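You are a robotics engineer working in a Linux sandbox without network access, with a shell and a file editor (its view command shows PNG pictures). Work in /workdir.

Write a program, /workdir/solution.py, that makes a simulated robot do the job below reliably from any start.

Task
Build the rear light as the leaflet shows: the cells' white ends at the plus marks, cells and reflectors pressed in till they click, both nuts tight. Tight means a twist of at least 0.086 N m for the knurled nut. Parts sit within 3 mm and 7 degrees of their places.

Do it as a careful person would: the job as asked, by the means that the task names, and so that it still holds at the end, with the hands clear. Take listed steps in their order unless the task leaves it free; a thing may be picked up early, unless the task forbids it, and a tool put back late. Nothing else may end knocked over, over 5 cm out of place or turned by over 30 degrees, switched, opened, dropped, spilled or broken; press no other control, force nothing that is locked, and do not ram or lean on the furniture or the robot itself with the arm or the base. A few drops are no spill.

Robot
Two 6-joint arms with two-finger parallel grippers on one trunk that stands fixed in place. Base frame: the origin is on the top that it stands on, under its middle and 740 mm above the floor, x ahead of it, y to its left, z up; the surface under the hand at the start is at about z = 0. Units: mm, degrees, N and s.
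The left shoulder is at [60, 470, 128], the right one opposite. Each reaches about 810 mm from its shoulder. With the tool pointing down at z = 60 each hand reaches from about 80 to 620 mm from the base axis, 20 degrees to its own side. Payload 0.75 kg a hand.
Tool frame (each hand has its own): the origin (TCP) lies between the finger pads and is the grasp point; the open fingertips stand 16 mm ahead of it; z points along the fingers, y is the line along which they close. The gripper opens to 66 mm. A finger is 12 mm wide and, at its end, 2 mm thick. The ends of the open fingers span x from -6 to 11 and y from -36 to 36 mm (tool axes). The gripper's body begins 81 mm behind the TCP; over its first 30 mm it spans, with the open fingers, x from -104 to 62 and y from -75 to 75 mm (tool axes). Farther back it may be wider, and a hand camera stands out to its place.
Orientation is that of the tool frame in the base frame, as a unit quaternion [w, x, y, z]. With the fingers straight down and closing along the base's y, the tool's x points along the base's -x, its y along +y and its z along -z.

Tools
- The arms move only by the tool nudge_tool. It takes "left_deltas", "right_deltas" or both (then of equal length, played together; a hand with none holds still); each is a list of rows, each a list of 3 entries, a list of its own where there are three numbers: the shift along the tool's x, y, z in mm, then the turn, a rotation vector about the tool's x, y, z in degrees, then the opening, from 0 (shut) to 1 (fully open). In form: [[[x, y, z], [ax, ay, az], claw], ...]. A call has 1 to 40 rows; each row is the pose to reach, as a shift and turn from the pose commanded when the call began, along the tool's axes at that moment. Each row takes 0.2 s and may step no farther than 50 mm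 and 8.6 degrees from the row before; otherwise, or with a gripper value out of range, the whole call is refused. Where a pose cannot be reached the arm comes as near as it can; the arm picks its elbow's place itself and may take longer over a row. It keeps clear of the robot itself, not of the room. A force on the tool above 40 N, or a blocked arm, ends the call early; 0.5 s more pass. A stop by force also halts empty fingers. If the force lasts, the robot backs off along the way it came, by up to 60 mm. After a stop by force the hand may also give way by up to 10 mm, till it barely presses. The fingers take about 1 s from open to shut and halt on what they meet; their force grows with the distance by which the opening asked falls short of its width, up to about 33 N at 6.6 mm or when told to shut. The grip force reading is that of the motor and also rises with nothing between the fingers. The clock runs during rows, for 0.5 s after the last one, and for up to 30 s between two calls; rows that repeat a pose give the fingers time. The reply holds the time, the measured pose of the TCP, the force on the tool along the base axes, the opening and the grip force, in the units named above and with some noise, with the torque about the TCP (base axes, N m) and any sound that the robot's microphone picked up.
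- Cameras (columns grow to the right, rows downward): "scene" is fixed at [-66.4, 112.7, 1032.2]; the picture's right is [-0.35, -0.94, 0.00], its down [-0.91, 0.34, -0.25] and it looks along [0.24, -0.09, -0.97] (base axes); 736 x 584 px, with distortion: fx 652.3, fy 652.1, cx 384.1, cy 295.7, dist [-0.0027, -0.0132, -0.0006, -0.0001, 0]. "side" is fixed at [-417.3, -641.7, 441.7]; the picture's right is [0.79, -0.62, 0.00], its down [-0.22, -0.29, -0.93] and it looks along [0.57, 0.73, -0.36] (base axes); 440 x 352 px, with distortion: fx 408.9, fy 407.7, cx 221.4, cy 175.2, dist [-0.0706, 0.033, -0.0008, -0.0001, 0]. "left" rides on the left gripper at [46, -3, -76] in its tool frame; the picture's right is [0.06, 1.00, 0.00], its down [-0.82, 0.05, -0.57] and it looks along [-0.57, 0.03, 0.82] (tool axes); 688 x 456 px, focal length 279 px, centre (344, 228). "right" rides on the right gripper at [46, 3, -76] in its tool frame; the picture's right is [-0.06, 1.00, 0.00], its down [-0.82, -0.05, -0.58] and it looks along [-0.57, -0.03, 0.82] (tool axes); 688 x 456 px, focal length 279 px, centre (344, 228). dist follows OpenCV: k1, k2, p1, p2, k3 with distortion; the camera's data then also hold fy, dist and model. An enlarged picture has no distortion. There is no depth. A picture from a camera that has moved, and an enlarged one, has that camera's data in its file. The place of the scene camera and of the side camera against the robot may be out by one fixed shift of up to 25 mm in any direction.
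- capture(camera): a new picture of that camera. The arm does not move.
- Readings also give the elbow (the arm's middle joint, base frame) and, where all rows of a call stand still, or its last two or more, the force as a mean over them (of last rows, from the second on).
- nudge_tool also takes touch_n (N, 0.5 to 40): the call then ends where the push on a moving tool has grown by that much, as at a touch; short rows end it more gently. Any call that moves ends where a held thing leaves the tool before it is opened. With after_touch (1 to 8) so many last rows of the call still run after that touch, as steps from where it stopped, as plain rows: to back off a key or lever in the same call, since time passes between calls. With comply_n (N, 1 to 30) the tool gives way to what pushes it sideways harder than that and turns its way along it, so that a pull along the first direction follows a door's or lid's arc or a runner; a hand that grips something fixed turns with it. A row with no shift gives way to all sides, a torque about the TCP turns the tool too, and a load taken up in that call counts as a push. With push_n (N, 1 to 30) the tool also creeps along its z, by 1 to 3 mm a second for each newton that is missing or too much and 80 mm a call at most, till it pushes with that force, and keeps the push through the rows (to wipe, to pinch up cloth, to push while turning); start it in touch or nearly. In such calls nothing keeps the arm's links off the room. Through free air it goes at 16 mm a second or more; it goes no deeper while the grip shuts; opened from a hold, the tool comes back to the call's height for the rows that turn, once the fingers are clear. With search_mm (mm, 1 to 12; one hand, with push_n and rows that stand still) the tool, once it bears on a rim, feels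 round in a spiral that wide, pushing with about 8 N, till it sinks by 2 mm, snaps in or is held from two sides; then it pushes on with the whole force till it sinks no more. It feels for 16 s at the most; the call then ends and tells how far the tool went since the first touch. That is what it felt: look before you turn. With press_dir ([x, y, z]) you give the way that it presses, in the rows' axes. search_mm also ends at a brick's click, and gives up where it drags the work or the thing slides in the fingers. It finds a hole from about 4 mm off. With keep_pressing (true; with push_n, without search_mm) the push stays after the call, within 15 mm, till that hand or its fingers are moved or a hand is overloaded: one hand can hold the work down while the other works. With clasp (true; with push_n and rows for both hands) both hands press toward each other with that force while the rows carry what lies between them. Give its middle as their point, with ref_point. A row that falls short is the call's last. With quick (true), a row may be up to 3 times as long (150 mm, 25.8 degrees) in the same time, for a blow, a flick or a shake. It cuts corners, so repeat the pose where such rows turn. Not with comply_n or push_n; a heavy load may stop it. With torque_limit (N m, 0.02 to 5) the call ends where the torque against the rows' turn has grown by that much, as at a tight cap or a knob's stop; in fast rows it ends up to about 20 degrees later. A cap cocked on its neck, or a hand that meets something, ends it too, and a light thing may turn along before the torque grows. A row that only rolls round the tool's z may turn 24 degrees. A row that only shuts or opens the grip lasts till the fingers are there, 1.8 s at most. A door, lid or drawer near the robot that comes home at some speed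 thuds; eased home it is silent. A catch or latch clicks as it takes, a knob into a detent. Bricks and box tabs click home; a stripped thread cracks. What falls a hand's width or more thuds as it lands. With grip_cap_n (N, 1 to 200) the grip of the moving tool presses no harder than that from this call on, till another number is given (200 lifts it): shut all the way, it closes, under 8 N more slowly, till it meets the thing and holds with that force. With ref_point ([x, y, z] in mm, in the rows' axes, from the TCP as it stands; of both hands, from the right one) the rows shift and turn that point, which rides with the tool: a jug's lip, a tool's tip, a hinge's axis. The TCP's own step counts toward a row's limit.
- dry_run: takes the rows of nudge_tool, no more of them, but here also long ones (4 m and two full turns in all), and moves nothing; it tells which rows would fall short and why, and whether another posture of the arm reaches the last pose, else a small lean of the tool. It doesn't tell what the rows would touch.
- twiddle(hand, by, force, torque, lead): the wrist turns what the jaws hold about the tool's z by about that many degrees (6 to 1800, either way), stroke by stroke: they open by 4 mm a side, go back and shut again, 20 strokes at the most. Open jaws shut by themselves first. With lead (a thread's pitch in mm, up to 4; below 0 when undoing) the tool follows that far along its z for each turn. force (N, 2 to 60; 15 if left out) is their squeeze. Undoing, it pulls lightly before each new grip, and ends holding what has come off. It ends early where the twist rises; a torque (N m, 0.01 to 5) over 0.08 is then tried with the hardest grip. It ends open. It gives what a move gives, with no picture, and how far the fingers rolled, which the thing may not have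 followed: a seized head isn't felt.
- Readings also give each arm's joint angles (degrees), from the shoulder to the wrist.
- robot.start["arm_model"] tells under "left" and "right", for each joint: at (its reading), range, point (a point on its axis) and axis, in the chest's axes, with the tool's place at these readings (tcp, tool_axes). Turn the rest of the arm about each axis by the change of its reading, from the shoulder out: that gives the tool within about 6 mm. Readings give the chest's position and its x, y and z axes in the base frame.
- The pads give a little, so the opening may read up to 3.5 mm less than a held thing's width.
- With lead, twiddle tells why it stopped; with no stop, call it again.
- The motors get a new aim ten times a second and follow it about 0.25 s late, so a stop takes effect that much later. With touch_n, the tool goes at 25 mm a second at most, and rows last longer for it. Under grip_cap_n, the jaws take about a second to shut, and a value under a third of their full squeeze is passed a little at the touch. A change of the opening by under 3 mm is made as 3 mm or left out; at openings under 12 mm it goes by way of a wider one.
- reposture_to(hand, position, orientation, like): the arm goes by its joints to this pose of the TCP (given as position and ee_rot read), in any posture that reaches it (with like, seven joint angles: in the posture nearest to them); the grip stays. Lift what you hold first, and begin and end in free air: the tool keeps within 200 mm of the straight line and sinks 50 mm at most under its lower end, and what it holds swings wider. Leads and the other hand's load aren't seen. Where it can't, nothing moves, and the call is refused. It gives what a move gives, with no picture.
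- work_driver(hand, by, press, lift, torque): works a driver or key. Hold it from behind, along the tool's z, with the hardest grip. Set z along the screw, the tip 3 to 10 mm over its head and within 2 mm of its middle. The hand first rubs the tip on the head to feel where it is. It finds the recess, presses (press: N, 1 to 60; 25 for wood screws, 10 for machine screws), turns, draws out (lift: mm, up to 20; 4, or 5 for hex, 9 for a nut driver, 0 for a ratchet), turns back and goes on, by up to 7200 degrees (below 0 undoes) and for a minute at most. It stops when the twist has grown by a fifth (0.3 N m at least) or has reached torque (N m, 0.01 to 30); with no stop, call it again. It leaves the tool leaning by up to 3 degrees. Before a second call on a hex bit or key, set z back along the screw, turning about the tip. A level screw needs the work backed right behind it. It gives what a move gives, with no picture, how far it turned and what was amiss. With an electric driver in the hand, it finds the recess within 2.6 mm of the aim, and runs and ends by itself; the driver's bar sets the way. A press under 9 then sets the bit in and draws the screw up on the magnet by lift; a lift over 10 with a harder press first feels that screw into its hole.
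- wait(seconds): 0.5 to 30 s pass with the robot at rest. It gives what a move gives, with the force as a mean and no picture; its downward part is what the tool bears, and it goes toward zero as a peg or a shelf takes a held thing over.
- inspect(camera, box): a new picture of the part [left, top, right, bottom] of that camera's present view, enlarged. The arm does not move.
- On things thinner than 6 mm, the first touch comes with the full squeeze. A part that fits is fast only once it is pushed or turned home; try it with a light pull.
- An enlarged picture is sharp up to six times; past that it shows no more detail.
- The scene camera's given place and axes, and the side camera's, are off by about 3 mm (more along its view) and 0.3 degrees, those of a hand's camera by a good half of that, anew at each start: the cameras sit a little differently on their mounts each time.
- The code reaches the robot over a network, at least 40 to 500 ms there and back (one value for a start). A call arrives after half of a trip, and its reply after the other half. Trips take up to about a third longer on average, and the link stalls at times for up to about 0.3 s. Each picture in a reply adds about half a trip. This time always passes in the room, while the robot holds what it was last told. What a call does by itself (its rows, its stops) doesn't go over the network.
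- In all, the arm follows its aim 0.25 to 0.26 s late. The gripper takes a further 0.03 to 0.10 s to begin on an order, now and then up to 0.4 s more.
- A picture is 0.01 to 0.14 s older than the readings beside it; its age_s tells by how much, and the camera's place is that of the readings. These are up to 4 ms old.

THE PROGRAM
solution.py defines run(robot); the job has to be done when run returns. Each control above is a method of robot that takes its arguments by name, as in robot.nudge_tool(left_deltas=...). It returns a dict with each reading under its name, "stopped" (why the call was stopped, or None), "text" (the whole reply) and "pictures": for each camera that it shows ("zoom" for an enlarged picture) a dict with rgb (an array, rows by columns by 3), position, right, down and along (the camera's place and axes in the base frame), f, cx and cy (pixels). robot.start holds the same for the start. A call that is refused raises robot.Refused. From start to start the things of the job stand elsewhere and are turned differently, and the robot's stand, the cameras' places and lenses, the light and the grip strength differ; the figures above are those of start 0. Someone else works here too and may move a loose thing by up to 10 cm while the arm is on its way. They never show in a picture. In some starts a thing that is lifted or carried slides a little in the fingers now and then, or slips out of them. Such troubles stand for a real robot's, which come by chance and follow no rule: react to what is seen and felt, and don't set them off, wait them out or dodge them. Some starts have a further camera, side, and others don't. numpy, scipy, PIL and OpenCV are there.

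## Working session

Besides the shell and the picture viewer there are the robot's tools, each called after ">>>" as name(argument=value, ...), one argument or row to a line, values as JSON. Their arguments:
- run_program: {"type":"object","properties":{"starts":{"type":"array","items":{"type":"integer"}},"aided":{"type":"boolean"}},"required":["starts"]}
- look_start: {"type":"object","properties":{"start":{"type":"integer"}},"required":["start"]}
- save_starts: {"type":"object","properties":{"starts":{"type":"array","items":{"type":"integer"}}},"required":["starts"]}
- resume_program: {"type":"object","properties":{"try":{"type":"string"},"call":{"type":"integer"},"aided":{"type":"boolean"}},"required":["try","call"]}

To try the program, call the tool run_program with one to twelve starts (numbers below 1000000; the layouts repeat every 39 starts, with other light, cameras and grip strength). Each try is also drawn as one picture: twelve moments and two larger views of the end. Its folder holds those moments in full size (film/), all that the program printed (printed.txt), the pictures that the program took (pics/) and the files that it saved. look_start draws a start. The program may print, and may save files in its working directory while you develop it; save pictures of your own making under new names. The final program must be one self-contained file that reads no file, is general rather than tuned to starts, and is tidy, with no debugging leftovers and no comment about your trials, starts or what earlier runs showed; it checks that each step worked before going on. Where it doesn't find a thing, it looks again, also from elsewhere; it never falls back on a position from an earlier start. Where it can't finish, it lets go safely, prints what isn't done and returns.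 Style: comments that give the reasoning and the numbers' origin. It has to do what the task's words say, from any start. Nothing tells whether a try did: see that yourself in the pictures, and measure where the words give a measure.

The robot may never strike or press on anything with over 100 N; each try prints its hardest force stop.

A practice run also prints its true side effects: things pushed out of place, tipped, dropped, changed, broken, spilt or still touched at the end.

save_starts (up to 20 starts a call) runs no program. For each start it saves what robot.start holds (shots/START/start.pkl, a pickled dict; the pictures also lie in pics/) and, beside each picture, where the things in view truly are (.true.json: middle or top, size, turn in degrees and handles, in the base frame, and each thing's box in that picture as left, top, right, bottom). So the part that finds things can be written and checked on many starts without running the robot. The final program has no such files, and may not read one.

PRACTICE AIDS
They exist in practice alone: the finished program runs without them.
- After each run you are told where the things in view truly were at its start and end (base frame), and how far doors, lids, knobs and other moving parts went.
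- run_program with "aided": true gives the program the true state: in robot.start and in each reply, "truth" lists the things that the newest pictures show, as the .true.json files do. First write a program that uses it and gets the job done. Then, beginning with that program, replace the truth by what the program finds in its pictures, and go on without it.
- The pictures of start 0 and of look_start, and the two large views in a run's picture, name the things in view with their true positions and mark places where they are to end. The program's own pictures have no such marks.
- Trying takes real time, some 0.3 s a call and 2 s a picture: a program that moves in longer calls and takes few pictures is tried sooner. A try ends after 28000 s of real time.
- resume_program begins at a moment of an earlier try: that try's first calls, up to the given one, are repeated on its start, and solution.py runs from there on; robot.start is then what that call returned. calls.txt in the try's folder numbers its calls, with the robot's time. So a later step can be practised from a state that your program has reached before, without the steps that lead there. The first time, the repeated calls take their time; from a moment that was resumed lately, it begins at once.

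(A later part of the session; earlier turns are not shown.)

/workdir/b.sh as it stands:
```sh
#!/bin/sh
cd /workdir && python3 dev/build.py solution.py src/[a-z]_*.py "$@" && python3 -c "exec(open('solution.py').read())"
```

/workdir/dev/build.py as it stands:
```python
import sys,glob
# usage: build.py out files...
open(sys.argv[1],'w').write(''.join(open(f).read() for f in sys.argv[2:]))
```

```bash
cd /workdir && cat src/h_job.py; cat dev/dbg.py; cat dev/sum.sh
```

```text
# ----------------------------------------------------------------------------------------
# The job, in the leaflet's order: each part, what carries it, and its places on that.
# ----------------------------------------------------------------------------------------
STEPS = (
    (BOARD, HOLDER, [(0, 0, FLOOR_Z)]),
    (CUP, BOARD, [(0, 0, BOARD_TOP)]),
    (CELL, HOLDER, [(0, CELL_Y, 39.3), (0, -CELL_Y, 39.3)]),
    (COVER, HOLDER, [(0, 0, WALL_Z)]),
    (NUT, HOLDER, [(0, STUD_Y, WALL_Z + COVER_TOP), (0, -STUD_Y, WALL_Z + COVER_TOP)]),
    (REFLECTOR, COVER, [(0, FRAME_Y, COVER_TOP), (0, -FRAME_Y, COVER_TOP)]),
)
TOUCH = 6          # N; more than the joints' friction takes up
FIRM = 36          # N; a push fit takes up to 25 N, and the joints' friction up to 8
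PITCH = 0.8        # mm; the studs are M5
PATIENCE = 10      # troubles with any one part
STROKE = 300       # degrees; most of the wrist's range
TWIST = 0.105      # N m; 0.086 is asked for, and the rest is for the errors of the reading


class Seat:
    def __init__(self, kind, base, place):
        self.kind, self.base, self.place = kind, base, pose(place)
        self.part, self.misses, self.pushes, self.clicked, self.done = None, 0, 0, False, False

    @property
    def pose(self):
        return self.base.pose @ self.place

    def nearest(self):
        """Of the poses in which the part looks seated, the one most like its own."""
        twins = [self.pose @ twin for twin in alike(self.kind)]
        return min(twins, key=lambda T: norm(gap(self.part.pose, T)[3:]))

    def offset(self):
        """How far the part is from its place: sideways, upward and the angle."""
        off, axis = gap(self.part.pose, self.nearest()), 0 if self.kind is CELL else 2
        tilt = angle_between(self.part.pose[:3, axis], self.pose[:3, axis])
        return norm(off[:2]), off[2], tilt if self.kind in (CELL, CUP, NUT) else norm(off[3:])


class Job(Workplace):
    def __init__(self, robot):
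        super().__init__(robot)
        self.seats, self.patience = {}, PATIENCE

    # ---- Taking and putting -------------------------------------------------------------

    def take(self, part, seat):
        """Picks the part up, in a way that suits the seat's pose if one is given."""
        grip, others = GRIPS[part.kind], self.apart_from(part)
        plan = best_grasp(self.arms, part, others, seat, self.allowed)
        arm = plan.arm
        if arm:
            self.use(arm)
            self.travel(arm, arm.within_reach(plan.grasp @ pose(-60 * EZ)), FULL_OPENING)
            self.measure(arm, part)
            plan = best_grasp([arm], part, others, seat, self.allowed)
        if not plan.arm:
            raise Trouble(f"there is no way to take the {part.kind.name}")
        above = part.kind.top + part.pose[2, 3] + 4 - carry(plan.grasp, finger_points(plan.opening))[:, 2].min()
        self.travel(arm, raised(plan.grasp, above + 15), plan.opening)
        arm.come_down(raised(plan.grasp, above), PADS, 1.0)
        self.surveyed, surveyed = False, self.surveyed
        if arm.lower(plan.grasp, TOUCH) > 2.5:
            raise Trouble(f"the fingers met something beside the {part.kind.name}")
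        arm.set_fingers(0, grip_cap_n=grip.squeeze)
        if not self.fits_fingers(arm, part.kind):
            raise Trouble(f"the fingers did not shut on the {part.kind.name}")
        arm.load, arm.held = part, inverse(arm.tool) @ part.pose
        arm.held[1, 3] = 0                   # the fingers have brought it to their middle
        self.loose.remove(part)
        arm.lift(25)
        self.check_hand(arm)
        self.surveyed = surveyed
        return arm

    @staticmethod
    def fits_fingers(arm, kind):
        """The pads give by up to 3.5 mm."""
        return -4 < arm.opening - GRIPS[kind].width < 2

    def let_go(self, arm):
        part, arm.load = arm.load, None
        part.pose = arm.tool @ arm.held
        arm.relax()
        arm.set_fingers(GRIPS[part.kind].width + 5)
        arm.lift(25)
        return part

    def set_aside(self, arm, seat):
        """Puts the held part down on a free spot from where an arm can take it to the seat's pose."""
        kind, options = arm.load.kind, []
        # One that has swung far in the fingers is not set down level: it swings back as it meets the table.
        swing = heading((-arm.held[2, 2], arm.held[0, 2]))
        held = pose(PADS, turn(EY * (swing - np.clip(swing, -32, 32)))) @ pose(-PADS) @ arm.held
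        spots = [np.array([x, y, kind.rest]) for x in range(170, 400, 30) for y in range(-270, 271, 30)]
        spots = [spot for spot in spots if min(thing.distance(spot[None])[0] for thing in self.things) > kind.size + 30]
        spots.sort(key=lambda spot: max(norm(spot - shoulder(side)) for side in (1, -1)))
        for spot, yaw in itertools.product(spots[:24:3], (0, 90, 180, 270)[:max(1, kind.period // 90)]):
            there = Thing(kind, pose(spot, yaw=yaw))
            cost, T = best_placing(arm, kind, held, there.pose, self.things)
            if cost < math.inf:
                options.append((cost + best_grasp(self.arms, there, self.things, seat).cost, T))
        if not options:
            raise Trouble(f"there is no room to put the {kind.name} down")
        T = min(options, key=lambda pair: pair[0])[1]
        self.travel(arm, raised(T, 20 - carry(T @ arm.held, kind.shape.points[:, :3])[:, 2].min()))
        arm.lower(raised(T, -1.5), TOUCH)
        part = self.let_go(arm)
        part.pose = settled(kind, at_height(part.pose, kind.rest))
        self.loose.append(part)

    def fetch(self, seats):
        """Gets a part for one of these seats into a hand that reaches that seat. Gives the arm and the seat."""
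        kind, arm = seats[0].kind, self.busy
        for _ in range(3):
            if arm and arm.load:
                seat = min(seats, key=lambda seat: best_placing(arm, kind, arm.held, seat.pose, self.things)[0])
                if best_placing(arm, kind, arm.held, seat.pose, self.things)[1] is not None:
                    return arm, seat
                self.set_aside(arm, seat.pose)
            if not self.surveyed:
                self.survey()
            if not any(part.kind is kind for part in self.loose):
                self.sweep(kind)
            parts = [part for part in self.loose if part.kind is kind]
            parts = list(filter(self.on_holder, parts)) or parts         # one that lies there is in the way
            pairs = [(best_grasp(self.arms, part, self.apart_from(part), seat.pose, self.allowed).cost, part, seat)
                     for part in parts for seat in seats]
            cost, part, seat = min(pairs, key=lambda pair: pair[0])
            arm = self.take(part, seat.pose if cost < math.inf else None)
        raise Trouble(f"no arm brings the {kind.name} to its place")

    def aim(self, arm, seat):
        """The tool's pose that has the held part on its seat. After each miss it lies farther along
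        a spiral, out to the 0.9 mm that the measurements may be off."""
        T = best_placing(arm, seat.kind, arm.held, seat.pose, self.things)[1]
        if T is None:
            raise Trouble(f"the {seat.kind.name} sits badly in the fingers")
        return pose(turn(EZ * 137.5 * seat.misses) @ EX * min(0.3 * seat.misses, 0.9)) @ T

    def hover(self, arm, seat):
        """Brings the held part to 2 mm over where it meets its seat, true to half a millimetre."""
        kind, height = seat.kind, GRIPS[seat.kind].entry + 2
        self.travel(arm, raised(self.aim(arm, seat), height + 15))
        self.check_hand(arm)
        self.sight_holder(arm)
        ends = np.array([[0, 0, 0]] if kind.period == 0 else [[20, 0, 0], [-20, 0, 0]])
        ends = np.array([[0, STUD_Y, 0], [0, -STUD_Y, 0]]) if kind is COVER else ends
        for _ in range(3):
            arm.come_down(raised(self.aim(arm, seat), height), carry(arm.held, ends), 0.5)
            self.check_hand(arm)
            if kind is REFLECTOR:
                self.check_cover(arm, seat.base)
            T = self.aim(arm, seat)
            if arm.miss(T, carry(arm.held, ends))[0] < 0.9:
                break
        return T

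    def check_cover(self, arm, cover):
        """The cover has play on the studs, and its frames leave the reflectors none."""
        seen = inverse(arm.camera) @ cover.pose
        play = freedom(seen, (0.5, 0.5, 0.1), (0.05, 0.05, 0.4), seen[:3, 3])
        fit = arm.sight(arm.look(carry(seen, COVER.shape.points[:, :3])), COVER.shape, cover.pose, play,
                        self.in_the_way(arm, cover))
        if fit.share > 0.5 and fit.count > 40:
            cover.pose = arm.camera @ fit.pose

    def put_in(self, arm, seat):
        kind = seat.kind
        T = self.hover(arm, seat)
        if arm.lower(raised(T, -1.5), TOUCH) - 1.5 > GRIPS[kind].stop:
            seat.misses += 1
            raise Trouble(f"the {kind.name} does not go in")
        seat.part = arm.load
        self.fitted.append(seat.part)
        self.let_go(arm)
        seat.part.pose = raised(seat.nearest(), max(seat.offset()[1], 0))
        seat.pushes, seat.clicked = 0, arm.clicked

    # ---- Making it fast -----------------------------------------------------------------

    def inspect_seat(self, seat):
        """Looks at a part that has been put in, and gives its height over the seat.
        One that lies beside its place in two views counts as loose again."""
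        part, arm, expected = seat.part, self.busy, seat.part.pose
        for again in (False, True):
            part.pose = expected
            if again or arm is None or norm(gap(arm.tool, part.pose)[:2]) > 45:
                arm, T = self.upright_over(np.r_[part.pose[:2, 3], STUD_Z + 40])
                T = T @ pose(yaw=-70 if arm.roll > 0 else 70)
            else:
                T = at_height(arm.tool, max(STUD_Z, part.pose[2, 3] + part.kind.top) + 30)
            self.travel(arm, arm.within_reach(T), FULL_OPENING)
            self.sight_holder(arm)
            seen = self.check_place(arm, part)
            aside, above, angle = seat.offset()
            if seen and aside < 2.5 and above < GRIPS[seat.kind].stop and angle < 6:
                return above
        self.unseat(seat)
        raise Trouble(f"the {seat.kind.name} does not lie in its place")

    def unseat(self, seat):
        self.fitted.remove(seat.part)
        self.loose.append(seat.part)
        seat.part = None

    def press_home(self, seat):
        """Presses on the part's middle with the shut fingertips."""
        top = seat.part.pose[:3, 3] + seat.kind.top * EZ
        arm, T = self.upright_over(top + TIP_Z * EZ)
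        T = T @ pose(-3.6 * EX)              # the middle of the tips
        self.travel(arm, raised(T, 25), 0)
        arm.come_down(raised(T, 4), TIP_Z * EZ, 1.0)
        seat.pushes += 1
        try:
            arm.lower(raised(T, -8), FIRM)
            arm.relax()
            arm.lift(25)
        finally:
            seat.clicked = arm.clicked

    def screw(self, seat, above, pace):
        """Up to four strokes on a nut that stands so far above the cover. Gives the angle after which it
        withstood TWIST, or infinity if it did not.

        Once the nut bears, its twist grows by 0.015 N m a degree, and fingers that slip on it walk off it.
        As a stop comes 0.25 s late, the strokes that may end on the cover go at the slow pace.
        """
        # The tips stand 5 mm over the nut's foot, which keeps them over the frames as they go down with it.
        arm, T = self.upright_over(seat.pose[:3, 3] + (max(above, 0) + 5 + TIP_Z) * EZ)
        T = T @ pose(yaw=-STROKE / 2) @ pose(-1.5 * EX)       # the nut toward the middle of the pads
        self.travel(arm, raised(T, 25), 28)
        arm.come_down(raised(T, 9), TIP_Z * EZ, 0.9)
        if arm.lower(T, TOUCH) > 2.5:
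            raise Trouble("the fingers met the nut")
        arm.relax(2.5)                       # as far as the nut goes down; the push also makes the thread catch
        turned = math.inf
        for stroke in range(4):
            if stroke:
                arm.roll_to(-STROKE / 2)
            arm.set_fingers(0, grip_cap_n=200)
            if not self.fits_fingers(arm, NUT):
                raise Trouble("the fingers did not shut on the nut")
            above -= PITCH * STROKE / 360
            try:
                arm.roll_to(STROKE / 2, 23 if above > 1.2 else pace, torque_limit=TWIST)
            except Trouble:
                if "torque grew" not in arm.reply["stopped"] or not self.fits_fingers(arm, NUT):
                    raise
                turned = stroke * STROKE + arm.roll + STROKE / 2
            print(f"      stroke {stroke} roll {arm.roll:.1f} open {arm.opening}", rel(arm.tool @ pose(TIP_Z * EZ, DOWN))[:3], "Mz", arm.reply[arm.name + "_torque"][2], arm.force)
            arm.set_fingers(28)
            if turned < math.inf:
                break
        arm.lift(25)
        return turned

    def tighten(self, seat, above):
        """A nut is tight when it is seen to be down and withstands TWIST in a fresh grip."""
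        pace = 4.0
        for _ in range(5):
            turned = self.screw(seat, above, pace)
            above = self.inspect_seat(seat)
            if turned < 30 and above < 1.5:
                return
            pace = 2.0 if turned < math.inf else 4.0
        raise Trouble("the nut does not come tight")

    def click_in(self, seat):
        """A part that two firm pushes do not click in has to be put in anew."""
        while not seat.clicked:
            if seat.pushes == 2:
                self.unseat(seat)
                raise Trouble(f"the {seat.kind.name} does not click")
            self.press_home(seat)
            if not seat.clicked:
                self.inspect_seat(seat)
        seat.part.pose = seat.nearest()

    def make_fast(self, seat):
        above = self.inspect_seat(seat)
        if seat.kind is NUT:
            self.tighten(seat, above)
        elif seat.kind in (CELL, REFLECTOR):
            self.click_in(seat)
        seat.done = True

    # ---- The whole ----------------------------------------------------------------------

    def recover(self):
        """After a trouble: the hand comes free, and keeps a part only if it truly has it."""
        arm = self.busy
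        if arm is None:
            return
        arm.relax()
        if arm.load:
            arm.set_fingers(0, hold=3)
            if not self.fits_fingers(arm, arm.load.kind):
                arm.load, self.surveyed = None, False
        if not arm.load:
            arm.set_fingers(arm.opening + 8)
        arm.lift(30)

    def step(self, seats):
        """One go at the next thing to do for these seats."""
        seat = next((seat for seat in seats if seat.part and not seat.done), None)
        if seat is None:
            arm, seat = self.fetch([seat for seat in seats if not seat.part])
            self.put_in(arm, seat)
        self.make_fast(seat)

    def persist(self, action, *arguments):
        """Does something, over again after each trouble, as long as there is patience left."""
        troubled = False
        while True:
            try:
                if troubled:
                    self.recover()
                return action(*arguments)
            except (Trouble, self.robot.Refused) as trouble:
                self.patience -= 1
                if self.patience < 0:
                    raise
                print(f"{trouble}; trying again")
                troubled = True

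    def get_ready(self):
        for arm in self.arms:
            self.park(arm)
        self.survey()

    def build(self):
        if self.holder is None:
            self.persist(self.get_ready)
        for kind, carrier, places in STEPS:
            base = next(thing for thing in self.things if thing.kind is carrier)
            seats = self.seats.setdefault(kind, [Seat(kind, base, place) for place in places])
            while not all(seat.done for seat in seats):
                self.patience = PATIENCE
                self.persist(self.step, seats)

    def withdraw(self):
        """Puts down whatever is still held and takes the hand away."""
        if self.busy and self.busy.load:
            self.set_aside(self.busy, None)
        self.use(None)

    def report(self):
        for kind, _, places in STEPS:
            done = sum(seat.done for seat in self.seats.get(kind, []))
            if done < len(places):
                print(f"not done: {kind.name} ({done} of {len(places)} fitted)")


def run(robot):
    job = Job(robot)
    for part in (job.build, lambda: job.persist(job.withdraw)):
        job.patience = PATIENCE
        try:
            part()
        except (Trouble, robot.Refused) as trouble:
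            print(f"giving up: {trouble}")
    job.report()


# ---------------- development only ----------------
import pickle, time, builtins, traceback
np.set_printoptions(linewidth=200, suppress=True, precision=2)
DBG = dict(n=0, save=True, verbose=1, calls=0, keep=True, log=[], t0=time.time())
KINDS = {k.name: k for k in (HOLDER, TRAY, LEAFLET, ROBOT, *PARTS)}
class Proxy:
    def __init__(self, robot): self._r = robot; self.start = robot.start; self.Refused = robot.Refused
    def __getattr__(self, name):
        f = getattr(self._r, name)
        def call(**kw):
            r = f(**kw); DBG["calls"] += 1
            if "truth" in r: DBG["truth"] = r["truth"]
            if name == "dry_run" and "every row" not in r["text"] and DBG["verbose"] > 1: print("   dry", r["text"][:200])
            return r
        return call
def overlay(shape, T, view, others=()):
    img = (255 * (view.rgb[:, :, ::-1] / 255.) ** .7).astype(np.uint8)
    img[view.clear == 0, 2] = np.maximum(img[view.clear == 0, 2], 60)
    places, pixels, normals, tones, _ = visible_edges(shape, T, view, others)
    if len(places):
        o, q = find_edges(view, pixels, normals, tones, 2)
        for p, a, b in zip(pixels, o, q):
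            cv2.circle(img, tuple(np.round(p * 8).astype(int)), 8, (0, 255, 0) if abs(a) < 1.2 and b > .25 else (255, 0, 255), -1, cv2.LINE_AA, 3)
    return img
_search = search
def search(shape, T, views, free, others=(), keep=4):
    fit = _search(shape, T, views, free, others, keep)
    import sys
    who = sys._getframe(1).f_code.co_name
    if who == "sight": who = sys._getframe(2).f_code.co_name
    if who != "find":
        name = next((k.name.split()[-1] for k in (HOLDER, *PARTS) if k.shape is shape or k.near is shape), "other")
        DBG["n"] += 1
        if DBG["verbose"]: print(f"   [{DBG['n']}] {who} {name} share {fit.share:.2f} n {fit.count} strain {fit.strain:.1f} moved {gap(fit.pose, T)}")
        if DBG["save"]:
            img = overlay(shape, fit.pose, views[0], others)
            cv2.putText(img, f"{DBG['n']} {who} {name} {fit.share:.2f}", (4, 30), 0, .6, (0, 255, 255), 1)
            cv2.imwrite(f"fit{DBG['n']:03d}.jpg", img)
            v = views[0]
            if DBG.get("keep"): pickle.dump(dict(n=DBG["n"], who=who, name=name, pose=fit.pose, prior=T, free=free, share=fit.share, f=v.f, centre=v.centre, cam=v.pose, png=cv2.imencode(".png", np.dstack([v.rgb, v.clear]))[1], others=[(o.boxes, w) for o, w in others], opening=DBG.get("opening"), boxes=list(shape.boxes)), open(f"fit{DBG['n']:03d}.pkl", "wb"))
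    return fit
_read = Arm.read
def read(self, reply):
    _read(self, reply); DBG["opening"] = self.opening; DBG["t"] = reply.get("time")
    extra = [l for l in reply.get("text", "").split("\n") if l and not l.startswith(("left_", "right_", "time", "chest", "left joints allow", "right joints allow", "stops so far"))]
    if reply is not self.robot.start and (extra or reply.get("stopped")): print("   t", reply["time"], "call", DBG["calls"], "REPLY", " / ".join(extra)[:300] or reply.get("stopped"))
    if hasattr(self, "command"): DBG["log"].append((DBG["calls"], self.name, self.in_step, self.command.copy(), self.q.copy(), self.force.copy(), np.array(reply[self.name + "_torque"]), self.opening))
Arm.read = read
_come = Arm.come_down
def come_down(self, T, point, tolerance, tries=6):
    n = DBG["calls"]; ok = _come(self, T, point, tolerance, tries)
    print(f"   come_down {ok} calls {DBG['calls'] - n} miss", np.array(self.miss(T, point)))
    return ok
Arm.come_down = come_down
def rel(T):
    g = inverse(DBG["job"].holder.pose) @ T
    return np.r_[g[:3, 3], g[:2, 2] / DEG, heading(g[:3, 0])]
_send = Arm.send
def send(self, *a, **kw):
    import sys
    f = sys._getframe(1)
    _send(self, *a, **kw)
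    if f.f_code.co_name == "lower" and DBG["verbose"]:
        T = inverse(DBG["job"].holder.pose) @ self.tool @ (self.held if self.load else pose(TIP_Z * EZ, DOWN))
        print(f"      lower d {f.f_locals['depth']:.1f} push {f.f_locals['push']}:", "part" if self.load else "tips", T[:3, 3], "tilt", T[:2, 2] / DEG, "yaw %.1f" % heading(T[:3, 0]), "F", self.force, "open", self.opening)
Arm.send = send
def dump(job, tag):
    things = job.things + [a.load for a in job.arms if a.load and a.load not in job.things]
    ix = lambda t: None if t is None else next(i for i, x in enumerate(things) if x is t)
    st = dict(calls=DBG["calls"], n=DBG["n"], things=[(t.kind.name, t.pose, t.quality) for t in things], fixed=list(map(ix, job.fixed)), fitted=list(map(ix, job.fitted)), loose=list(map(ix, job.loose)),
              holder=ix(job.holder), scene_camera=job.scene_camera, busy=job.busy and job.busy.name, surveyed=job.surveyed, missed=job.missed,
              seats={k.name: [(ix(s.base), s.place[:3, 3], ix(s.part), s.clicked, s.done) for s in v] for k, v in job.seats.items()},
              arms=[dict(cal=a.calibration.__dict__, load=ix(a.load), **{k: getattr(a, k) for k in ("mount", "offsets", "held", "command", "in_step", "claw", "learnt_lag", "q", "opening", "force")}) for a in job.arms])
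    pickle.dump(st, open(f"state{DBG['calls']:04d}.pkl", "wb"))
    pickle.dump(DBG["log"], open("log.pkl", "wb"))
def restore(job, path):
    st = pickle.load(open(path, "rb")); DBG["calls"] = st["calls"]; DBG["n"] = st["n"]
    things = [Thing(KINDS[k], T, q) for k, T, q in st["things"]]; get = lambda i: None if i is None else things[i]
    job.fixed, job.fitted, job.loose = ([things[i] for i in st[k]] for k in ("fixed", "fitted", "loose"))
    job.holder, job.scene_camera, job.surveyed, job.missed = get(st["holder"]), st["scene_camera"], st["surveyed"], st["missed"]
    for k, v in st["seats"].items():
        job.seats[KINDS[k]] = []
        for base, place, part, clicked, done in v:
            s = Seat(KINDS[k], things[base], place); s.part, s.clicked, s.done = get(part), clicked, done; job.seats[KINDS[k]].append(s)
    for a, d in zip(job.arms, st["arms"]):
        a.calibration.__dict__.update(d.pop("cal")); a.load = get(d.pop("load")); a.__dict__.update(d)
        a.lens = View(job.robot.capture(camera=a.name)["pictures"][a.name])
        if a.name == st["busy"]: job.busy = a
def traced(cls, name, save=False, after=None):
    f = getattr(cls, name)
    def g(self, *a, **kw):
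        what = " ".join(x.kind.name + (str(x.pose[:2, 3].round()) if hasattr(x, "pose") else "") if hasattr(x, "kind") else x.name for x in a if hasattr(x, "kind") or hasattr(x, "name"))
        print(f"== {name} {what} | call {DBG['calls']} t {DBG.get('t')} real {time.time() - DBG['t0']:.0f}")
        if save and self.holder: dump(self, name)
        r = f(self, *a, **kw)
        if after: after(self, r, *a)
        return r
    setattr(cls, name, g)
traced(Job, "step", True); traced(Job, "put_in", True); traced(Job, "make_fast", True); traced(Job, "set_aside"); traced(Job, "press_home"); traced(Job, "tighten"); traced(Job, "screw", after=lambda job, r, *a: print("   turned", r)); traced(Job, "recover"); traced(Workplace, "sweep"); traced(Workplace, "calibrate")
traced(Job, "take", after=lambda job, arm, *a: print("   held", arm.name, arm.held[:3, 3], "lean", round(angle_between(arm.tool[:3, 2], -EZ)), "open", arm.opening))
traced(Job, "inspect_seat", after=lambda job, r, seat: print("   seat", rel(seat.part.pose), "offset", np.array(seat.offset()), *[(t["centre"], t["yaw"], t["tilt"]) for t in DBG.get("truth", []) if seat.kind.name in t["name"] and norm(np.array(t["centre"][:2]) - seat.pose[:2, 3]) < 25]))
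traced(Workplace, "survey", after=lambda job, r: print("   ", [(t.kind.name[:8], t.pose[:3, 3].round().tolist(), round(float(t.quality), 2)) for t in job.things[1:]]))
_init = Job.__init__
def init(self, robot):
    _init(self, robot); DBG["job"] = self
    if DBG.get("resume"): restore(self, DBG["resume"])
Job.__init__ = init
_run = run
def run(robot):
    try: _run(Proxy(robot))
    finally:
        pickle.dump(DBG["log"], open("log.pkl", "wb")); print("END calls", DBG["calls"], "real", round(time.time() - DBG["t0"]))
#!/bin/sh
# the unusual lines of a run
for d in "$@"; do echo "#### $d"; grep -n "trying again\|giving up\|not done\|REPLY\|== survey\|== sweep\|== set_aside\|come_down False\|Traceback\|Error\|^END" runs/$d/printed.txt | grep -v "heard: snap$\|torque grew" | cut -c1-190; done
```

```bash
cd /workdir && cat src/b_vision.py src/c_shapes.py
```

```text
# ----------------------------------------------------------------------------------------
# Vision: a thing's pose is found by laying its known edges onto the edges in a picture.
# ----------------------------------------------------------------------------------------
# A tone is a mix of log R, G, B that is higher on a thing than beside it. Steps in it do not
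# depend on exposure or colour cast. ANY takes a step of either sign.
ANY, LIGHT, DARK, RED, GREEN, TEAL, YELLOW, BLUE, PALE = range(9)
TONES = np.array([[0, 0, 0], [.33, .34, .33], [-.33, -.34, -.33], [1, -.7, -.3], [-.6, 1, -.4],
                  [-1, .6, .4], [.4, .6, -1], [-.5, -1.5, 2], [.2, 0, .8]], np.float32)
OUTLINE, MARK, FLANK = range(3)


class View:
    """One picture with its lens and the camera's pose as read."""

    def __init__(self, picture, hidden=()):
        self.rgb = np.asarray(picture["rgb"])
        self.f, self.centre = float(picture["f"]), np.array([picture["cx"], picture["cy"]])
        self.dist = np.array(picture.get("dist", [0] * 5), float)
        self.fy = float(picture.get("fy", self.f))
        u, _, vt = np.linalg.svd(np.array([picture[k] for k in ("right", "down", "along")], float).T)
        self.pose = pose(picture["position"], u @ vt)
        self.size = np.array(self.rgb.shape[1::-1])
        self.smooth = cv2.GaussianBlur(self.rgb.astype(np.float32), (0, 0), 0.7)
        self.clear = np.ones(self.rgb.shape[:2], np.uint8)
        for outline in hidden:
            cv2.fillPoly(self.clear, [np.round(self.project(outline)).astype(np.int32)], 0)

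    def project(self, points):
        """Pixels of points given in the camera's frame."""
        n = points[..., :2] / np.maximum(points[..., 2:], 1.0)
        if self.dist.any():
            r2 = np.minimum((n * n).sum(-1, keepdims=True), 1.5)
            n = n * (1 + self.dist[0] * r2 + self.dist[1] * r2 * r2)
        return n * [self.f, self.fy] + self.centre

    def shows(self, pixels, margin=3):
        inside = ((pixels >= margin) & (pixels < self.size - 1 - margin)).all(-1)
        at = np.clip(np.round(pixels), 0, self.size - 1).astype(int)
        return inside & (self.clear[at[..., 1], at[..., 0]] > 0)

    def colours(self, pixels):
        flat = pixels.reshape(len(pixels), -1, 2).astype(np.float32)
        found = cv2.remap(self.smooth, flat, None, cv2.INTER_LINEAR, borderMode=cv2.BORDER_REPLICATE)
        return found.reshape(pixels.shape[:-1] + (3,))


class Shape:
    """Points along a thing's edges, and boxes that stand for its bulk.

    An OUTLINE point lies on a rounded edge between two faces and counts while just one of them
    faces the camera. A MARK is a border on one face. A FLANK lies on a cylinder's axis and
    stands for one of its two sides. Each has the direction that leads off the thing.
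    """

    def __init__(self, rough=0.2):
        self.points = np.zeros((0, 15))     # place, tangent, two normals, radius, kind, tone
        self.boxes = []
        self.rough = rough                  # how far the true edges may stray from these

    def add(self, places, tangent, first, second, radius, kind, tone):
        rows = np.zeros((len(places), 15))
        rows[:, :3], rows[:, 3:6], rows[:, 6:9], rows[:, 9:12] = places, tangent, first, second
        rows[:, 12:] = radius, kind, tone
        self.points = np.vstack([self.points, rows])

    def line(self, a, b, first, second, kind, tone, radius=0.0, count=None):
        a, b = np.array(a, float), np.array(b, float)
        count = count or int(np.clip(round(norm(b - a) / 1.5), 2, 36))
        along = (np.arange(count)[:, None] + 0.8) / (count + 0.6)
        self.add(a + along * (b - a), unit(b - a), first, second, radius, kind, tone)

    def ring(self, centre, size, face, kind, tone, radius=0.0, count=40, hole=False):
        a = unit(np.cross(face, EY))
        t = (np.arange(count)[:, None] + 0.5) * 2 * math.pi / count
        out = np.cos(t) * a + np.sin(t) * np.cross(face, a)
        self.add(np.array(centre) + out * (size - radius) - face * radius, np.cross(face, out), face,
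                 -out if hole else out, radius, kind, tone)

    def flanks(self, a, b, size, tone, count=None):
        for side in (EX, -EX):
            self.line(a, b, side, side, FLANK, tone, size, count)

    def border(self, corners, z, kind, tone, radius=0.0, face=EZ, count=None):
        """The sides of a level polygon whose corners run anticlockwise."""
        corners = np.c_[corners, np.full(len(corners), z)]
        for a, b in zip(corners, np.roll(corners, -1, 0)):
            out = unit(np.cross(b - a, EZ))
            inward = (out + face) * radius
            self.line(a - inward, b - inward, face, out, kind, tone, radius, count)

    def band(self, corners, z, tone, count):
        """The lower end of a colour on the sides of an upright prism."""
        corners = np.c_[corners, np.full(len(corners), z)]
        for a, b in zip(corners, np.roll(corners, -1, 0)):
            self.line(a, b, unit(np.cross(b - a, EZ)), -EZ, MARK, tone, count=count)

    def uprights(self, half_x, half_y, low, high, tone, radius, count):
        for x, y in rectangle(0, 0, half_x - radius, half_y - radius):
            self.line((x, y, low), (x, y, high), np.sign(x) * EX, np.sign(y) * EY, OUTLINE, tone, radius, count)

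    def solid(self, centre, half_x, half_y, low, high):
        self.boxes.append((np.array([centre[0], centre[1], (low + high) / 2]),
                           np.array([half_x, half_y, (high - low) / 2])))

    def round_solid(self, centre, size, low, high):
        for a in (20, 45, 70):
            self.solid(centre, size * math.cos(a * DEG), size * math.sin(a * DEG), low, high)

    def distance(self, points):
        """From each point to the nearest box; below zero inside."""
        centres, halves = np.transpose(self.boxes, (1, 0, 2))
        beyond = np.abs(points[:, None] - centres) - halves
        return (np.linalg.norm(np.maximum(beyond, 0), axis=2) + np.minimum(beyond.max(2), 0)).min(1)

    def hides(self, points, eye, margin):
        """Which of the points lie behind this shape's boxes, grown by margin, as seen from eye."""
        hidden = np.zeros(len(points), bool)
        ray = eye - points
        ray[np.abs(ray) < 1e-6] = 1e-6
        for centre, half in self.boxes:
            a, b = (centre - half - margin - points) / ray, (centre + half + margin - points) / ray
            enter, leave = np.minimum(a, b).max(1), np.maximum(a, b).min(1)
            hidden |= (enter < leave) & (enter > 0) & (enter < 1)
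        return hidden

    def seen_from(self, eye):
        """Places, tangents, outward directions and tones of all points, and which of them show."""
        P = self.points
        kind, first, second = P[:, 13], P[:, 6:9], P[:, 9:12]
        sight = unit(eye - P[:, :3])
        a, b = (sight * first).sum(1), (sight * second).sum(1)
        across = unit(np.cross(P[:, 3:6], sight))
        lean = np.where((kind == MARK)[:, None], second, first + second)
        sign = np.where(kind == FLANK, first[:, 0], np.sign((across * lean).sum(1)))
        out = across * sign[:, None]
        places = P[:, :3] + out * P[:, 12:13]
        shown = np.where(kind == MARK, a > 0.15, (kind == FLANK) | (a * b < 0))
        return places, P[:, 3:6], out, P[:, 14].astype(int), shown & ~self.hides(places, eye, 0.2)


def rectangle(x, y, half_x, half_y):
    return np.array([[1, 1], [-1, 1], [-1, -1], [1, -1]]) * [half_x, half_y] + [x, y]


def visible_edges(shape, T, view, others=()):
    """Edge points of the shape, at T in the camera's frame, that the view should show."""
    places, tangents, out, tones, shown = shape.seen_from(inverse(T)[:3, 3])
    points = carry(T, places)
    for other, where in others:
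        back = inverse(where)
        within = carry(back, points)
        shown &= other.distance(within) > -0.7
        for margin in (0.8, -0.7):           # the second is for points that touch the other thing
            shown &= ~other.hides(within, back[:3, 3], margin)
    pixels = view.project(points)
    shown &= view.shows(pixels) & (points[:, 2] > 20)
    index = np.flatnonzero(shown)
    points, pixels = points[index], pixels[index]
    along = unit(view.project(points + 0.1 * tangents[index] @ T[:3, :3].T) - pixels)
    normals = along[:, ::-1] * [1, -1]
    outward = view.project(points + 0.1 * out[index] @ T[:3, :3].T) - pixels
    normals *= np.where((normals * outward).sum(1, keepdims=True) < 0, -1, 1)
    return places[index], pixels, normals, tones[index], index


def edge_profiles(view, pixels, normals, tones, reach):
    """How much each place within reach pixels across an edge looks like it (0 to 1), and the step."""
    steps = np.arange(-reach - 2, reach + 3)[None, :, None, None]
    beside = np.array([-1.5, 0, 1.5])[None, None, :, None]
    n = normals[:, None, None, :]
    rgb = view.colours(pixels[:, None, None, :] + n * steps + n[..., ::-1] * [1, -1] * beside).mean(2)
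    size = np.linalg.norm(rgb[:, :-2] - rgb[:, 2:], axis=2)
    log = np.log(rgb + 20)                   # the 20 keeps the grain in dark places small
    drop = log[:, :-2] - log[:, 2:]
    signed = np.einsum("nkc,nc->nk", drop, TONES[tones])
    signed = np.where((tones == ANY)[:, None], np.linalg.norm(drop, axis=2) * 0.6, signed)
    signed = np.maximum(signed - 0.02, 0)
    return signed / (signed + 0.12), size


def find_edges(view, pixels, normals, tones, reach):
    """For each point, the offset of the best edge along its normal and that edge's quality."""
    quality, size = edge_profiles(view, pixels, normals, tones, reach)
    before, here, after = size[:, :-2], size[:, 1:-1], size[:, 2:]
    offsets = np.arange(-reach, reach + 1)
    score = quality[:, 1:-1] * ((here >= before) & (here > after))
    best = (score * np.exp(-0.7 * (offsets / reach) ** 2)).argmax(1)
    at = np.arange(len(best)), best
    fine = 0.5 * (before[at] - after[at]) / np.minimum(before[at] - 2 * here[at] + after[at], -1e-6)
    return offsets[best] + np.clip(fine, -0.5, 0.5), score[at]


def freedom(frame, shifts, turns, origin):
    """Twists (columns) of a thing at origin when frame shifts and turns along its own axes by these sizes."""
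    R, lever = frame[:3, :3], origin - frame[:3, 3]
    columns = [np.r_[R[:, k] * s, 0, 0, 0] for k, s in enumerate(shifts) if s]
    columns += [np.r_[np.cross(R[:, k], lever) * s * DEG, R[:, k] * s] for k, s in enumerate(turns) if s]
    return np.array(columns).T


def pixel_slopes(view, T, places, normals):
    """Pixels along each normal per unit of a twist of T."""
    points = carry(T, places)
    z = points[:, 2:]
    slope = np.c_[normals, -(normals * points[:, :2] / z).sum(1)] * view.f / z
    return np.c_[slope, np.cross(points - T[:3, 3], slope) * DEG]


class Fit:
    """A pose in the camera's frame with its covariance, the share and number of edge points that
    agree with it, and how many standard deviations it lies from what was expected."""

    def __init__(self, T, share=0.0, count=0, strain=0.0, information=0.0):
        self.pose, self.share, self.count, self.strain = T, share, count, strain
        # Neighbouring points err alike, so they count for a quarter each.
        self.covariance = np.linalg.inv(information / 4 + np.eye(6) * 1e-4)


def refine(shape, T, views, free, others=(), reach=6, start=None):
    """Gauss-Newton on the edges; free holds the twists, of one standard deviation each, that T may take."""
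    z = np.zeros(free.shape[1]) if start is None else np.array(start, float)
    fit, slack = Fit(T), max(1.2, shape.rough * views[0].f / max(T[2, 3], 50))      # in pixels
    for width in (reach, reach, reach * 0.6, reach * 0.4, 0, 0):
        width = int(max(width, slack + 1))
        now = displaced(T, free @ z)
        slopes, offsets, weights = [], [], []
        for view in views:
            places, pixels, normals, tones, _ = visible_edges(shape, now, view, others)
            if len(places):
                offset, quality = find_edges(view, pixels, normals, tones, width)
                slopes.append(pixel_slopes(view, now, places, normals))
                offsets.append(offset)
                weights.append(quality)
        if sum(map(len, offsets)) < 8:
            return Fit(T)
        slopes, e, quality = np.vstack(slopes), np.concatenate(offsets), np.concatenate(weights)
        J, step = slopes @ free, np.zeros_like(z)
        for scale in np.geomspace(width * 0.5, max(width * 0.15, slack / 2), 5):
            w = quality / (1 + ((e - J @ step) / scale) ** 2) ** 2 / max(scale, 1.0) ** 2
            H = J.T @ (J * w[:, None]) + np.eye(len(z))
            step = np.linalg.solve(H, J.T @ (w * e) - z)
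        z += step
        agree = (np.abs(e - J @ step) < slack) & (quality > 0.25)
        fit = Fit(displaced(T, free @ z), agree.mean(), int(agree.sum()), norm(z), slopes.T @ (slopes * w[:, None]))
    return fit


def gradients(rgb, width):
    """The fall of log colour over so many pixels, to the right and downward."""
    log = cv2.GaussianBlur(np.log(rgb + 20), (0, 0), width * 0.4)
    return cv2.Sobel(log, -1, 1, 0, scale=-width / 8), cv2.Sobel(log, -1, 0, 1, scale=-width / 8)


def likeness(drop, tone):
    """From -1 to 1: how much a fall of log colour is like an edge of this tone."""
    signed = np.linalg.norm(drop, axis=-1) * 0.6 if tone == ANY else drop @ TONES[tone]
    return signed / (np.abs(signed) + 0.12)


def search(shape, T, views, free, others=(), keep=4):
    """Like refine, but from afar: slides the edges over the first view and refines the best matches."""
    view = views[0]
    places, pixels, normals, tones, _ = visible_edges(shape, T, view, others)
    if len(places) < 8:
        return Fit(T)
    every = max(1, len(places) // 130)
    places, pixels, normals, tones = places[::every], pixels[::every], normals[::every], tones[::every]
    moves = np.concatenate([pixel_slopes(view, T, places, np.tile(n, (len(places), 1))) @ free
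                            for n in np.eye(2)])
    _, spread, axes = np.linalg.svd(moves / math.sqrt(len(places)), full_matrices=False)
    if spread[0] < 2.0:
        return refine(shape, T, views, free, others)
    # A grid out to 2.7 standard deviations along the directions that move the edges most.
    pitch = 3.0
    while np.prod(2 * np.floor(2.7 * spread / pitch) + 1) > 30000:
        pitch *= 1.15
    ranges = [np.arange(-(2.7 * s // pitch), 2.7 * s // pitch + 1) * pitch / max(s, 1e-6) for s in spread]
    grid = np.stack(np.meshgrid(*ranges), -1).reshape(-1, len(spread))
    grid = grid[np.linalg.norm(grid, axis=1) < 3.2] @ axes
    shifted = (moves @ grid.T).reshape(2, len(places), -1) + pixels.T[:, :, None]
    x, y = (np.clip(np.round(shifted[k]), 0, view.size[k] - 1).astype(int) for k in (0, 1))
    window = np.s_[y.min():y.max() + 1, x.min():x.max() + 1]
    (gx, gy), clear = gradients(view.smooth[window], pitch), view.clear[window]
    x, y, score = x - x.min(), y - y.min(), np.zeros(len(grid))
    for i, (n, tone) in enumerate(zip(normals, tones)):
        score += likeness(gx[y[i], x[i]] * n[0] + gy[y[i], x[i]] * n[1], tone) * clear[y[i], x[i]]
    score = score / len(places) - 0.006 * (grid ** 2).sum(1)
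    fits = []
    for _ in range(keep):
        best = score.argmax()
        if score[best] < 0:
            break
        fits.append(refine(shape, T, views, free, others, max(6, 1.5 * pitch), grid[best]))
        score[np.linalg.norm((grid - grid[best]) @ axes.T * spread, axis=1) < 1.7 * pitch] = -1
    return max(fits, key=lambda fit: fit.share * fit.count * (fit.strain < 7), default=Fit(T))


def from_above(view, camera, centre, half, pitch):
    """A square of a level plane, as a camera at the same point would show it looking straight down."""
    count = 2 * math.ceil(half / pitch) + 1
    fine = math.ceil(pitch)
    steps = (np.arange(count * fine) - (count * fine - 1) / 2) * pitch / fine
    points = carry(inverse(camera), centre + steps[None, :, None] * EX - steps[:, None, None] * EY)
    pixels = view.project(points)
    rgb = cv2.resize(view.colours(pixels), (count, count), interpolation=cv2.INTER_AREA)
    eye = camera[:3, 3] - centre
    flat = View(dict(rgb=rgb, f=eye[2] / pitch, cx=count // 2 + eye[0] / pitch, cy=count // 2 - eye[1] / pitch,
                     position=camera[:3, 3], right=EX, down=-EY, along=-EZ))
    shown = (view.shows(pixels) & (points[..., 2] > 20))[::fine, ::fine]
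    return flat, cv2.erode(shown.astype(np.uint8), np.ones((3, 3)))


def likely_poses(shape, height, yaws, pitch, view, camera, middle, half):
    """Slides the shape, standing at this height, over a square of the table. Gives (score, pose) pairs."""
    size = np.linalg.norm(shape.points[:, :2], axis=1).max()
    centre = np.array([*middle, (shape.points[:, 2].max() + shape.points[:, 2].min()) / 2 + height])
    flat, shown = from_above(view, camera, centre, half + 1.2 * size + 20, pitch)
    if not shown.any():
        return []
    gx, gy = (g * shown[..., None] for g in gradients(flat.rgb, 2.0))
    n, maps, scores = math.ceil(half / pitch), {}, []
    for yaw in yaws:
        T = inverse(flat.pose) @ pose((*middle, height), yaw=yaw)
        _, pixels, normals, tones, _ = visible_edges(shape, T, flat)
        every = max(1, len(pixels) // 60)
        pixels = np.clip(np.round(pixels[::every]), n, len(shown) - n - 1).astype(int)
        total = np.zeros((2 * n + 1, 2 * n + 1), np.float32)
        for (x, y), normal, tone in zip(pixels, normals[::every], tones[::every]):
            key = tone, round(heading(normal) / 22.5) % 16
            if key not in maps:
                maps[key] = likeness(gx * math.cos(key[1] * 22.5 * DEG) + gy * math.sin(key[1] * 22.5 * DEG), tone)
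            total += maps[key][y - n:y + n + 1, x - n:x + n + 1]
        scores.append(total / max(len(pixels), 1))
    best, turned = np.max(scores, 0), np.argmax(scores, 0)
    peaks = (best == cv2.dilate(best, np.ones((7, 7)))) & (best > 0.15)
    return [(best[i, j], pose((middle[0] + (j - n) * pitch, middle[1] - (i - n) * pitch, height), yaw=yaws[turned[i, j]]))
            for i, j in zip(*np.nonzero(peaks))]

# ----------------------------------------------------------------------------------------
# The things. All sizes were measured in enlarged camera pictures. The holder's frame stands on
# the table under the middle of the housing, x toward the plus marks and y along its length.
# A part's frame lies in the middle of its underside, a cell's in the middle of its axis.
# ----------------------------------------------------------------------------------------
PLATE_Z, FLOOR_Z, WALL_Z, PEG_Z, STUD_Z = 13.8, 30.0, 37.9, 41.8, 66.5
BOARD_TOP, COVER_TOP, FRAME_TOP = 8.6, 19.1, 21.1
CELL_Y, STUD_Y, FRAME_Y = 38.0, 61.0, 33.0
PLATE = (55, 105)                            # half the width and the length of the holder's plate
TIP_Z = 16.2                                 # the fingertips, ahead of the TCP


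def hexagon(x, y, size):
    t = np.arange(6) * 60 * DEG
    return np.c_[x + size * np.cos(t), y + size * np.sin(t)]


def holder_shape():
    shape = Shape()
    shape.border(rectangle(0, 0, *PLATE), PLATE_Z, OUTLINE, BLUE, 1.2, count=30)
    shape.border(rectangle(0, 0, 29, 72), WALL_Z, OUTLINE, DARK, 0.5, count=24)
    shape.solid((0, 0), *PLATE, 0, 12.5)
    shape.solid((0, 0), 29, 72, PLATE_Z, 28)
    a, w = 3.3, 1.14
    plus = np.array([(a, -w), (a, w), (w, w), (w, a), (-w, a), (-w, w), (-a, w), (-a, -w), (-w, -w),
                     (-w, -a), (w, -a), (w, -w)])
    for s in (1, -1):
        for t in (1, -1):                    # bolts, cell clips and contact tabs
            shape.border(hexagon(44 * t, 94 * s, 5.75), 18, OUTLINE, LIGHT, 0.3, count=3)
            shape.solid((44 * t, 94 * s), 4.5, 4.5, PLATE_Z, 17.3)
            for u in (9.1, -9.1):
                shape.solid((19.5 * t, CELL_Y * s + u), 3, 1.5, 28, 39.3)
            shape.solid((26 * t, CELL_Y * s), 0.5, 5, 28, 42.3)
        shape.solid((28 * s, 0), 1, 72, 28, WALL_Z)
        shape.solid((0, 71 * s), 29, 1, 28, WALL_Z)
        # The label under each cell, with its minus and plus marks.
        shape.border(rectangle(0, CELL_Y * s, 17.08, 4.65), 32.5, MARK, LIGHT, count=12)
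        shape.border(rectangle(-13.1, CELL_Y * s, 0.85, 2.73), 32.5, MARK, DARK, count=2)
        shape.border(plus + [13.3, CELL_Y * s], 32.5, MARK, RED, count=1)
        # The clamp at each end, the stud with its boss, and the peg for the board.
        shape.border(rectangle(0, 80.15 * s, 11.6, 7.55), 33, OUTLINE, LIGHT, 0.4, count=8)
        shape.solid((0, 80.15 * s), 11.3, 7.2, PLATE_Z, 32.3)
        shape.solid((0, 80.15 * s), 4.5, 4.5, 33, 36)
        shape.flanks((0, STUD_Y * s, 44), (0, STUD_Y * s, 65), 2.5, ANY, count=12)
        shape.ring((0, STUD_Y * s, STUD_Z), 1.5, EZ, OUTLINE, ANY, count=10)
        shape.solid((0, STUD_Y * s), 2.5, 2.5, 28, STUD_Z)
        shape.solid((0, STUD_Y * s), 5, 5, 28, 36.8)
        shape.flanks((16, 11 * s, 32), (16, 11 * s, 39), 2, DARK, count=5)
        shape.solid((16, 11 * s), 2, 2, 28, PEG_Z)
    return shape


def tray_shape():
    shape = Shape()
    shape.border(rectangle(0, 0, 34, 50), 6, OUTLINE, RED, count=20)
    shape.band(rectangle(0, 0, 34, 50), 0, RED, 20)
    shape.solid((0, 0), 34, 50, 0, 6)
    for x in (20, -20):                      # the nubs that keep a cell from rolling
        for y in (-31.7, -16.3, 16.3, 31.7):
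            shape.solid((x, y), 3, 1.5, 6, 9.5)
    return shape


def leaflet_shape():
    """The lower part of the leaflet's card. Its frame lies in the middle of the foot, x away from the robot."""
    shape = Shape()
    slope = np.array([math.sin(35 * DEG), 0, math.cos(35 * DEG)])
    face = np.cross(slope, EY)
    shape.line((0, -210, 2), (0, 210, 2), face, -slope, MARK, PALE, count=36)
    for s in (1, -1):
        shape.line((0, 210 * s, 2), slope * 90 + (0, 210 * s, 2), face, s * EY, MARK, PALE, count=12)
    for z in range(0, 270, 15):
        shape.solid((0.35 * z + 105, 0), 95 - 0.35 * z, 209, z, z + 15)
    return shape


def robot_shape():
    """The mast, which leans backward, and the arms' feet, about the base frame's origin."""
    shape = Shape()
    for size, top in ((52, 42), (44, 62), (34, 95)):
        shape.round_solid((0, 0), size, 0, top)
    for z in range(95, 400, 30):
        shape.solid((-0.35 * (z - 80), 0), 25, 20, z, z + 30)
    for s in (1, -1):
        shape.round_solid((60, 470 * s), 108, 0, 22)
        shape.round_solid((60, 470 * s), 66, 0, 160)
    shape.points = np.zeros((1, 15))
    return shape


def board_shape():
    shape = Shape()
    outline = rectangle(0, 0, 23, 17)
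    shape.border(outline, BOARD_TOP, OUTLINE, GREEN, 0.35, count=20)
    shape.band(outline, 7.6, GREEN, 20)
    shape.border(outline, 0, OUTLINE, ANY, 0.4, -EZ, count=8)
    for s in (1, -1):
        shape.ring((16, 11 * s, BOARD_TOP), 2.9, EZ, OUTLINE, ANY, count=16, hole=True)
        shape.ring((16, 11 * s, 7.6), 2.6, EZ, MARK, GREEN, count=12, hole=True)
    shape.ring((0, 0, BOARD_TOP), 4.45, -EZ, OUTLINE, PALE, count=20)
    shape.ring((0, 0, 12.6), 4.45, EZ, OUTLINE, PALE, count=20)
    shape.border(rectangle(-18.3, 9.2, 2.5, 4), 9.9, OUTLINE, DARK, count=4)
    shape.border(rectangle(-18.3, -10, 2.5, 3), 9.9, OUTLINE, DARK, count=4)
    shape.solid((0, 0), 23, 17, 0, 7.5)
    shape.solid((0, 0), 3.2, 3.2, 7.5, 14)
    return shape


def cup_shape(near=False):
    """The cup is a mirror: its sides look like the table, and its rim is pale but for a gripper near it."""
    shape = Shape()
    shape.ring((0, 0, 10.5), 12.1, EZ, MARK, ANY if near else PALE, count=64)
    if near:
        shape.ring((0, 0, 10.5), 11, EZ, MARK, ANY, count=56)
    shape.ring((0, 0, 0), 12.1, -EZ, OUTLINE, ANY, count=16)
    shape.round_solid((0, 0), 11.6, 0, 10.2)
    return shape


def cell_shape():
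    """The white end lies toward x; its nub stands out to x = 25."""
    shape = Shape()
    shape.flanks(-23.5 * EX, 11 * EX, 7.13, TEAL, 24)
    shape.flanks(12.5 * EX, 22.5 * EX, 7.16, PALE, 8)
    shape.ring(-25.15 * EX, 7.13, -EX, OUTLINE, TEAL, 0.8, 30)
    shape.ring(23.9 * EX, 7.16, EX, OUTLINE, PALE, 0.85, 30)
    t = (np.arange(30)[:, None] + 0.5) * 12 * DEG
    out = np.cos(t) * EY + np.sin(t) * EZ
    shape.add(11.9 * EX + 7.16 * out, np.cross(EX, out), out, EX, 0, MARK, TEAL)
    for a in (20, 45, 70):
        shape.solid((-0.9, 0), 23.7, 6.6 * math.cos(a * DEG), -6.6 * math.sin(a * DEG), 6.6 * math.sin(a * DEG))
    return shape


def cover_shape():
    shape = Shape()
    outline = rectangle(0, 0, 29.05, 72)
    shape.border(outline, 19.3, OUTLINE, RED, 0.4, count=30)
    shape.border(outline, 0, OUTLINE, RED, 0.3, -EZ, count=30)
    shape.uprights(29.05, 72, 1, 19, RED, 0.4, 8)
    shape.ring((0, 0, 19.3), 12.5, EZ, MARK, ANY, count=24)
    for s in (1, -1):
        shape.ring((0, STUD_Y * s, 19.3), 3.1, EZ, OUTLINE, ANY, count=20, hole=True)
        shape.border(rectangle(0, FRAME_Y * s, 24.4, 17.2), FRAME_TOP, OUTLINE, ANY, count=8)
        shape.border(rectangle(0, FRAME_Y * s, 22.8, 15.3)[::-1], FRAME_TOP, OUTLINE, ANY, count=8)
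    shape.solid((0, 0), 29, 72, 0, COVER_TOP)
    return shape


def nut_shape(near=False):
    """On the table it is yellow with a dark hole; on the cover it mirrors the red, and the stud shines."""
    shape, tone = Shape(rough=0.45), ANY if near else YELLOW      # rough with its knurling
    shape.ring((0, 0, 11), 8.8, EZ, OUTLINE, tone, count=48)
    shape.ring((0, 0, 0), 8.8, -EZ, OUTLINE, tone, count=40)
    shape.flanks(0.5 * EZ, 10.5 * EZ, 9.0, tone, 10)
    shape.ring((0, 0, 11), 2.85, EZ, MARK, ANY if near else LIGHT, count=30, hole=True)
    shape.round_solid((0, 0), 8.5, 0, 10.7)
    return shape


def reflector_shape(near=False):
    """Over the red cover its outline has no colour of its own, and the frame hides its foot."""
    shape, tone = Shape(), ANY if near else RED
    outline = rectangle(0, 0, 21.66, 14.17)
    shape.border(outline, 10, OUTLINE, tone, 0.8, count=20)
    shape.band(outline, 4, RED, 20)
    shape.uprights(21.66, 14.17, 4.5, 9.3, tone, 0.6, 4)
    if not near:
        shape.border(rectangle(0, 0, 22, 14.5), 0, OUTLINE, DARK, 0.5, -EZ, count=12)
    shape.solid((0, 0), 21.6, 14.1, 0, 10)
    return shape


def fingers_shape(opening):
    """The edges of both fingers that face the hand camera, in the tool's frame."""
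    shape = Shape()
    for s in (1, -1):
        def at(x, y, z):
            return x, s * (opening / 2 + y), z
        shape.line(at(8.5, 0.05, TIP_Z), at(-1.2, 0.05, TIP_Z), -EZ, -s * EY, MARK, DARK, count=10)
        shape.line(at(-1.2, 0.05, TIP_Z), at(-15.7, 3.9, -25), -EZ, -EX, MARK, DARK, count=24)
        shape.line(at(8.5, 1.65, TIP_Z), at(15.3, 18.4, -20), -EZ, EZ, MARK, DARK, count=24)
    return shape


def finger_outlines(opening):
    """What the fingers hide from the hand camera, with a margin of about 1 mm."""
    outline = np.array([(10, -0.8, 17.5), (10, 2.8, 17.5), (17, 19.5, -20), (24, 30, -42), (24, 90, -42),
                        (-60, 90, -42), (-75, 4, -45), (-17, 2.6, -25), (-2.2, -0.8, TIP_Z)])
    return [(outline + [0, opening / 2, 0]) * [1, s, 1] for s in (1, -1)]


@functools.cache
def finger_points(opening):
    """Points all over the outside of both fingers, up to 60 mm behind their tips."""
    points = []
    for up in (0, 3, 6, 10, 14, 19, 24, 30, 36, 44, 52, 60):
        thick = 1.8 + 0.463 * min(up, 45)
        for x in np.linspace(-1.2 - 0.35 * up, 8.5 + 0.19 * up, 4 + up // 8):
            points += [(x, s * (opening / 2 + y), TIP_Z - up) for s in (1, -1) for y in (0.3, thick)]
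    return np.array(points)


def body_points():
    """The gripper's body and its camera, by the figures in the robot's description."""
    x, y = np.meshgrid(np.linspace(-104, 62, 8), np.linspace(-75, 75, 7))
    box = [np.c_[x.ravel(), y.ravel(), np.full(x.size, z)] for z in (-81, -115)]
    camera = [(x, y, z) for x, z in ((30, -78), (66, -58), (82, -80)) for y in (-22, 0, 22)]
    return np.vstack(box + [camera])
```

```bash
cd /workdir && ./b.sh dev/dbg.py && wc -l solution.py
```

```text
1934 solution.py
```

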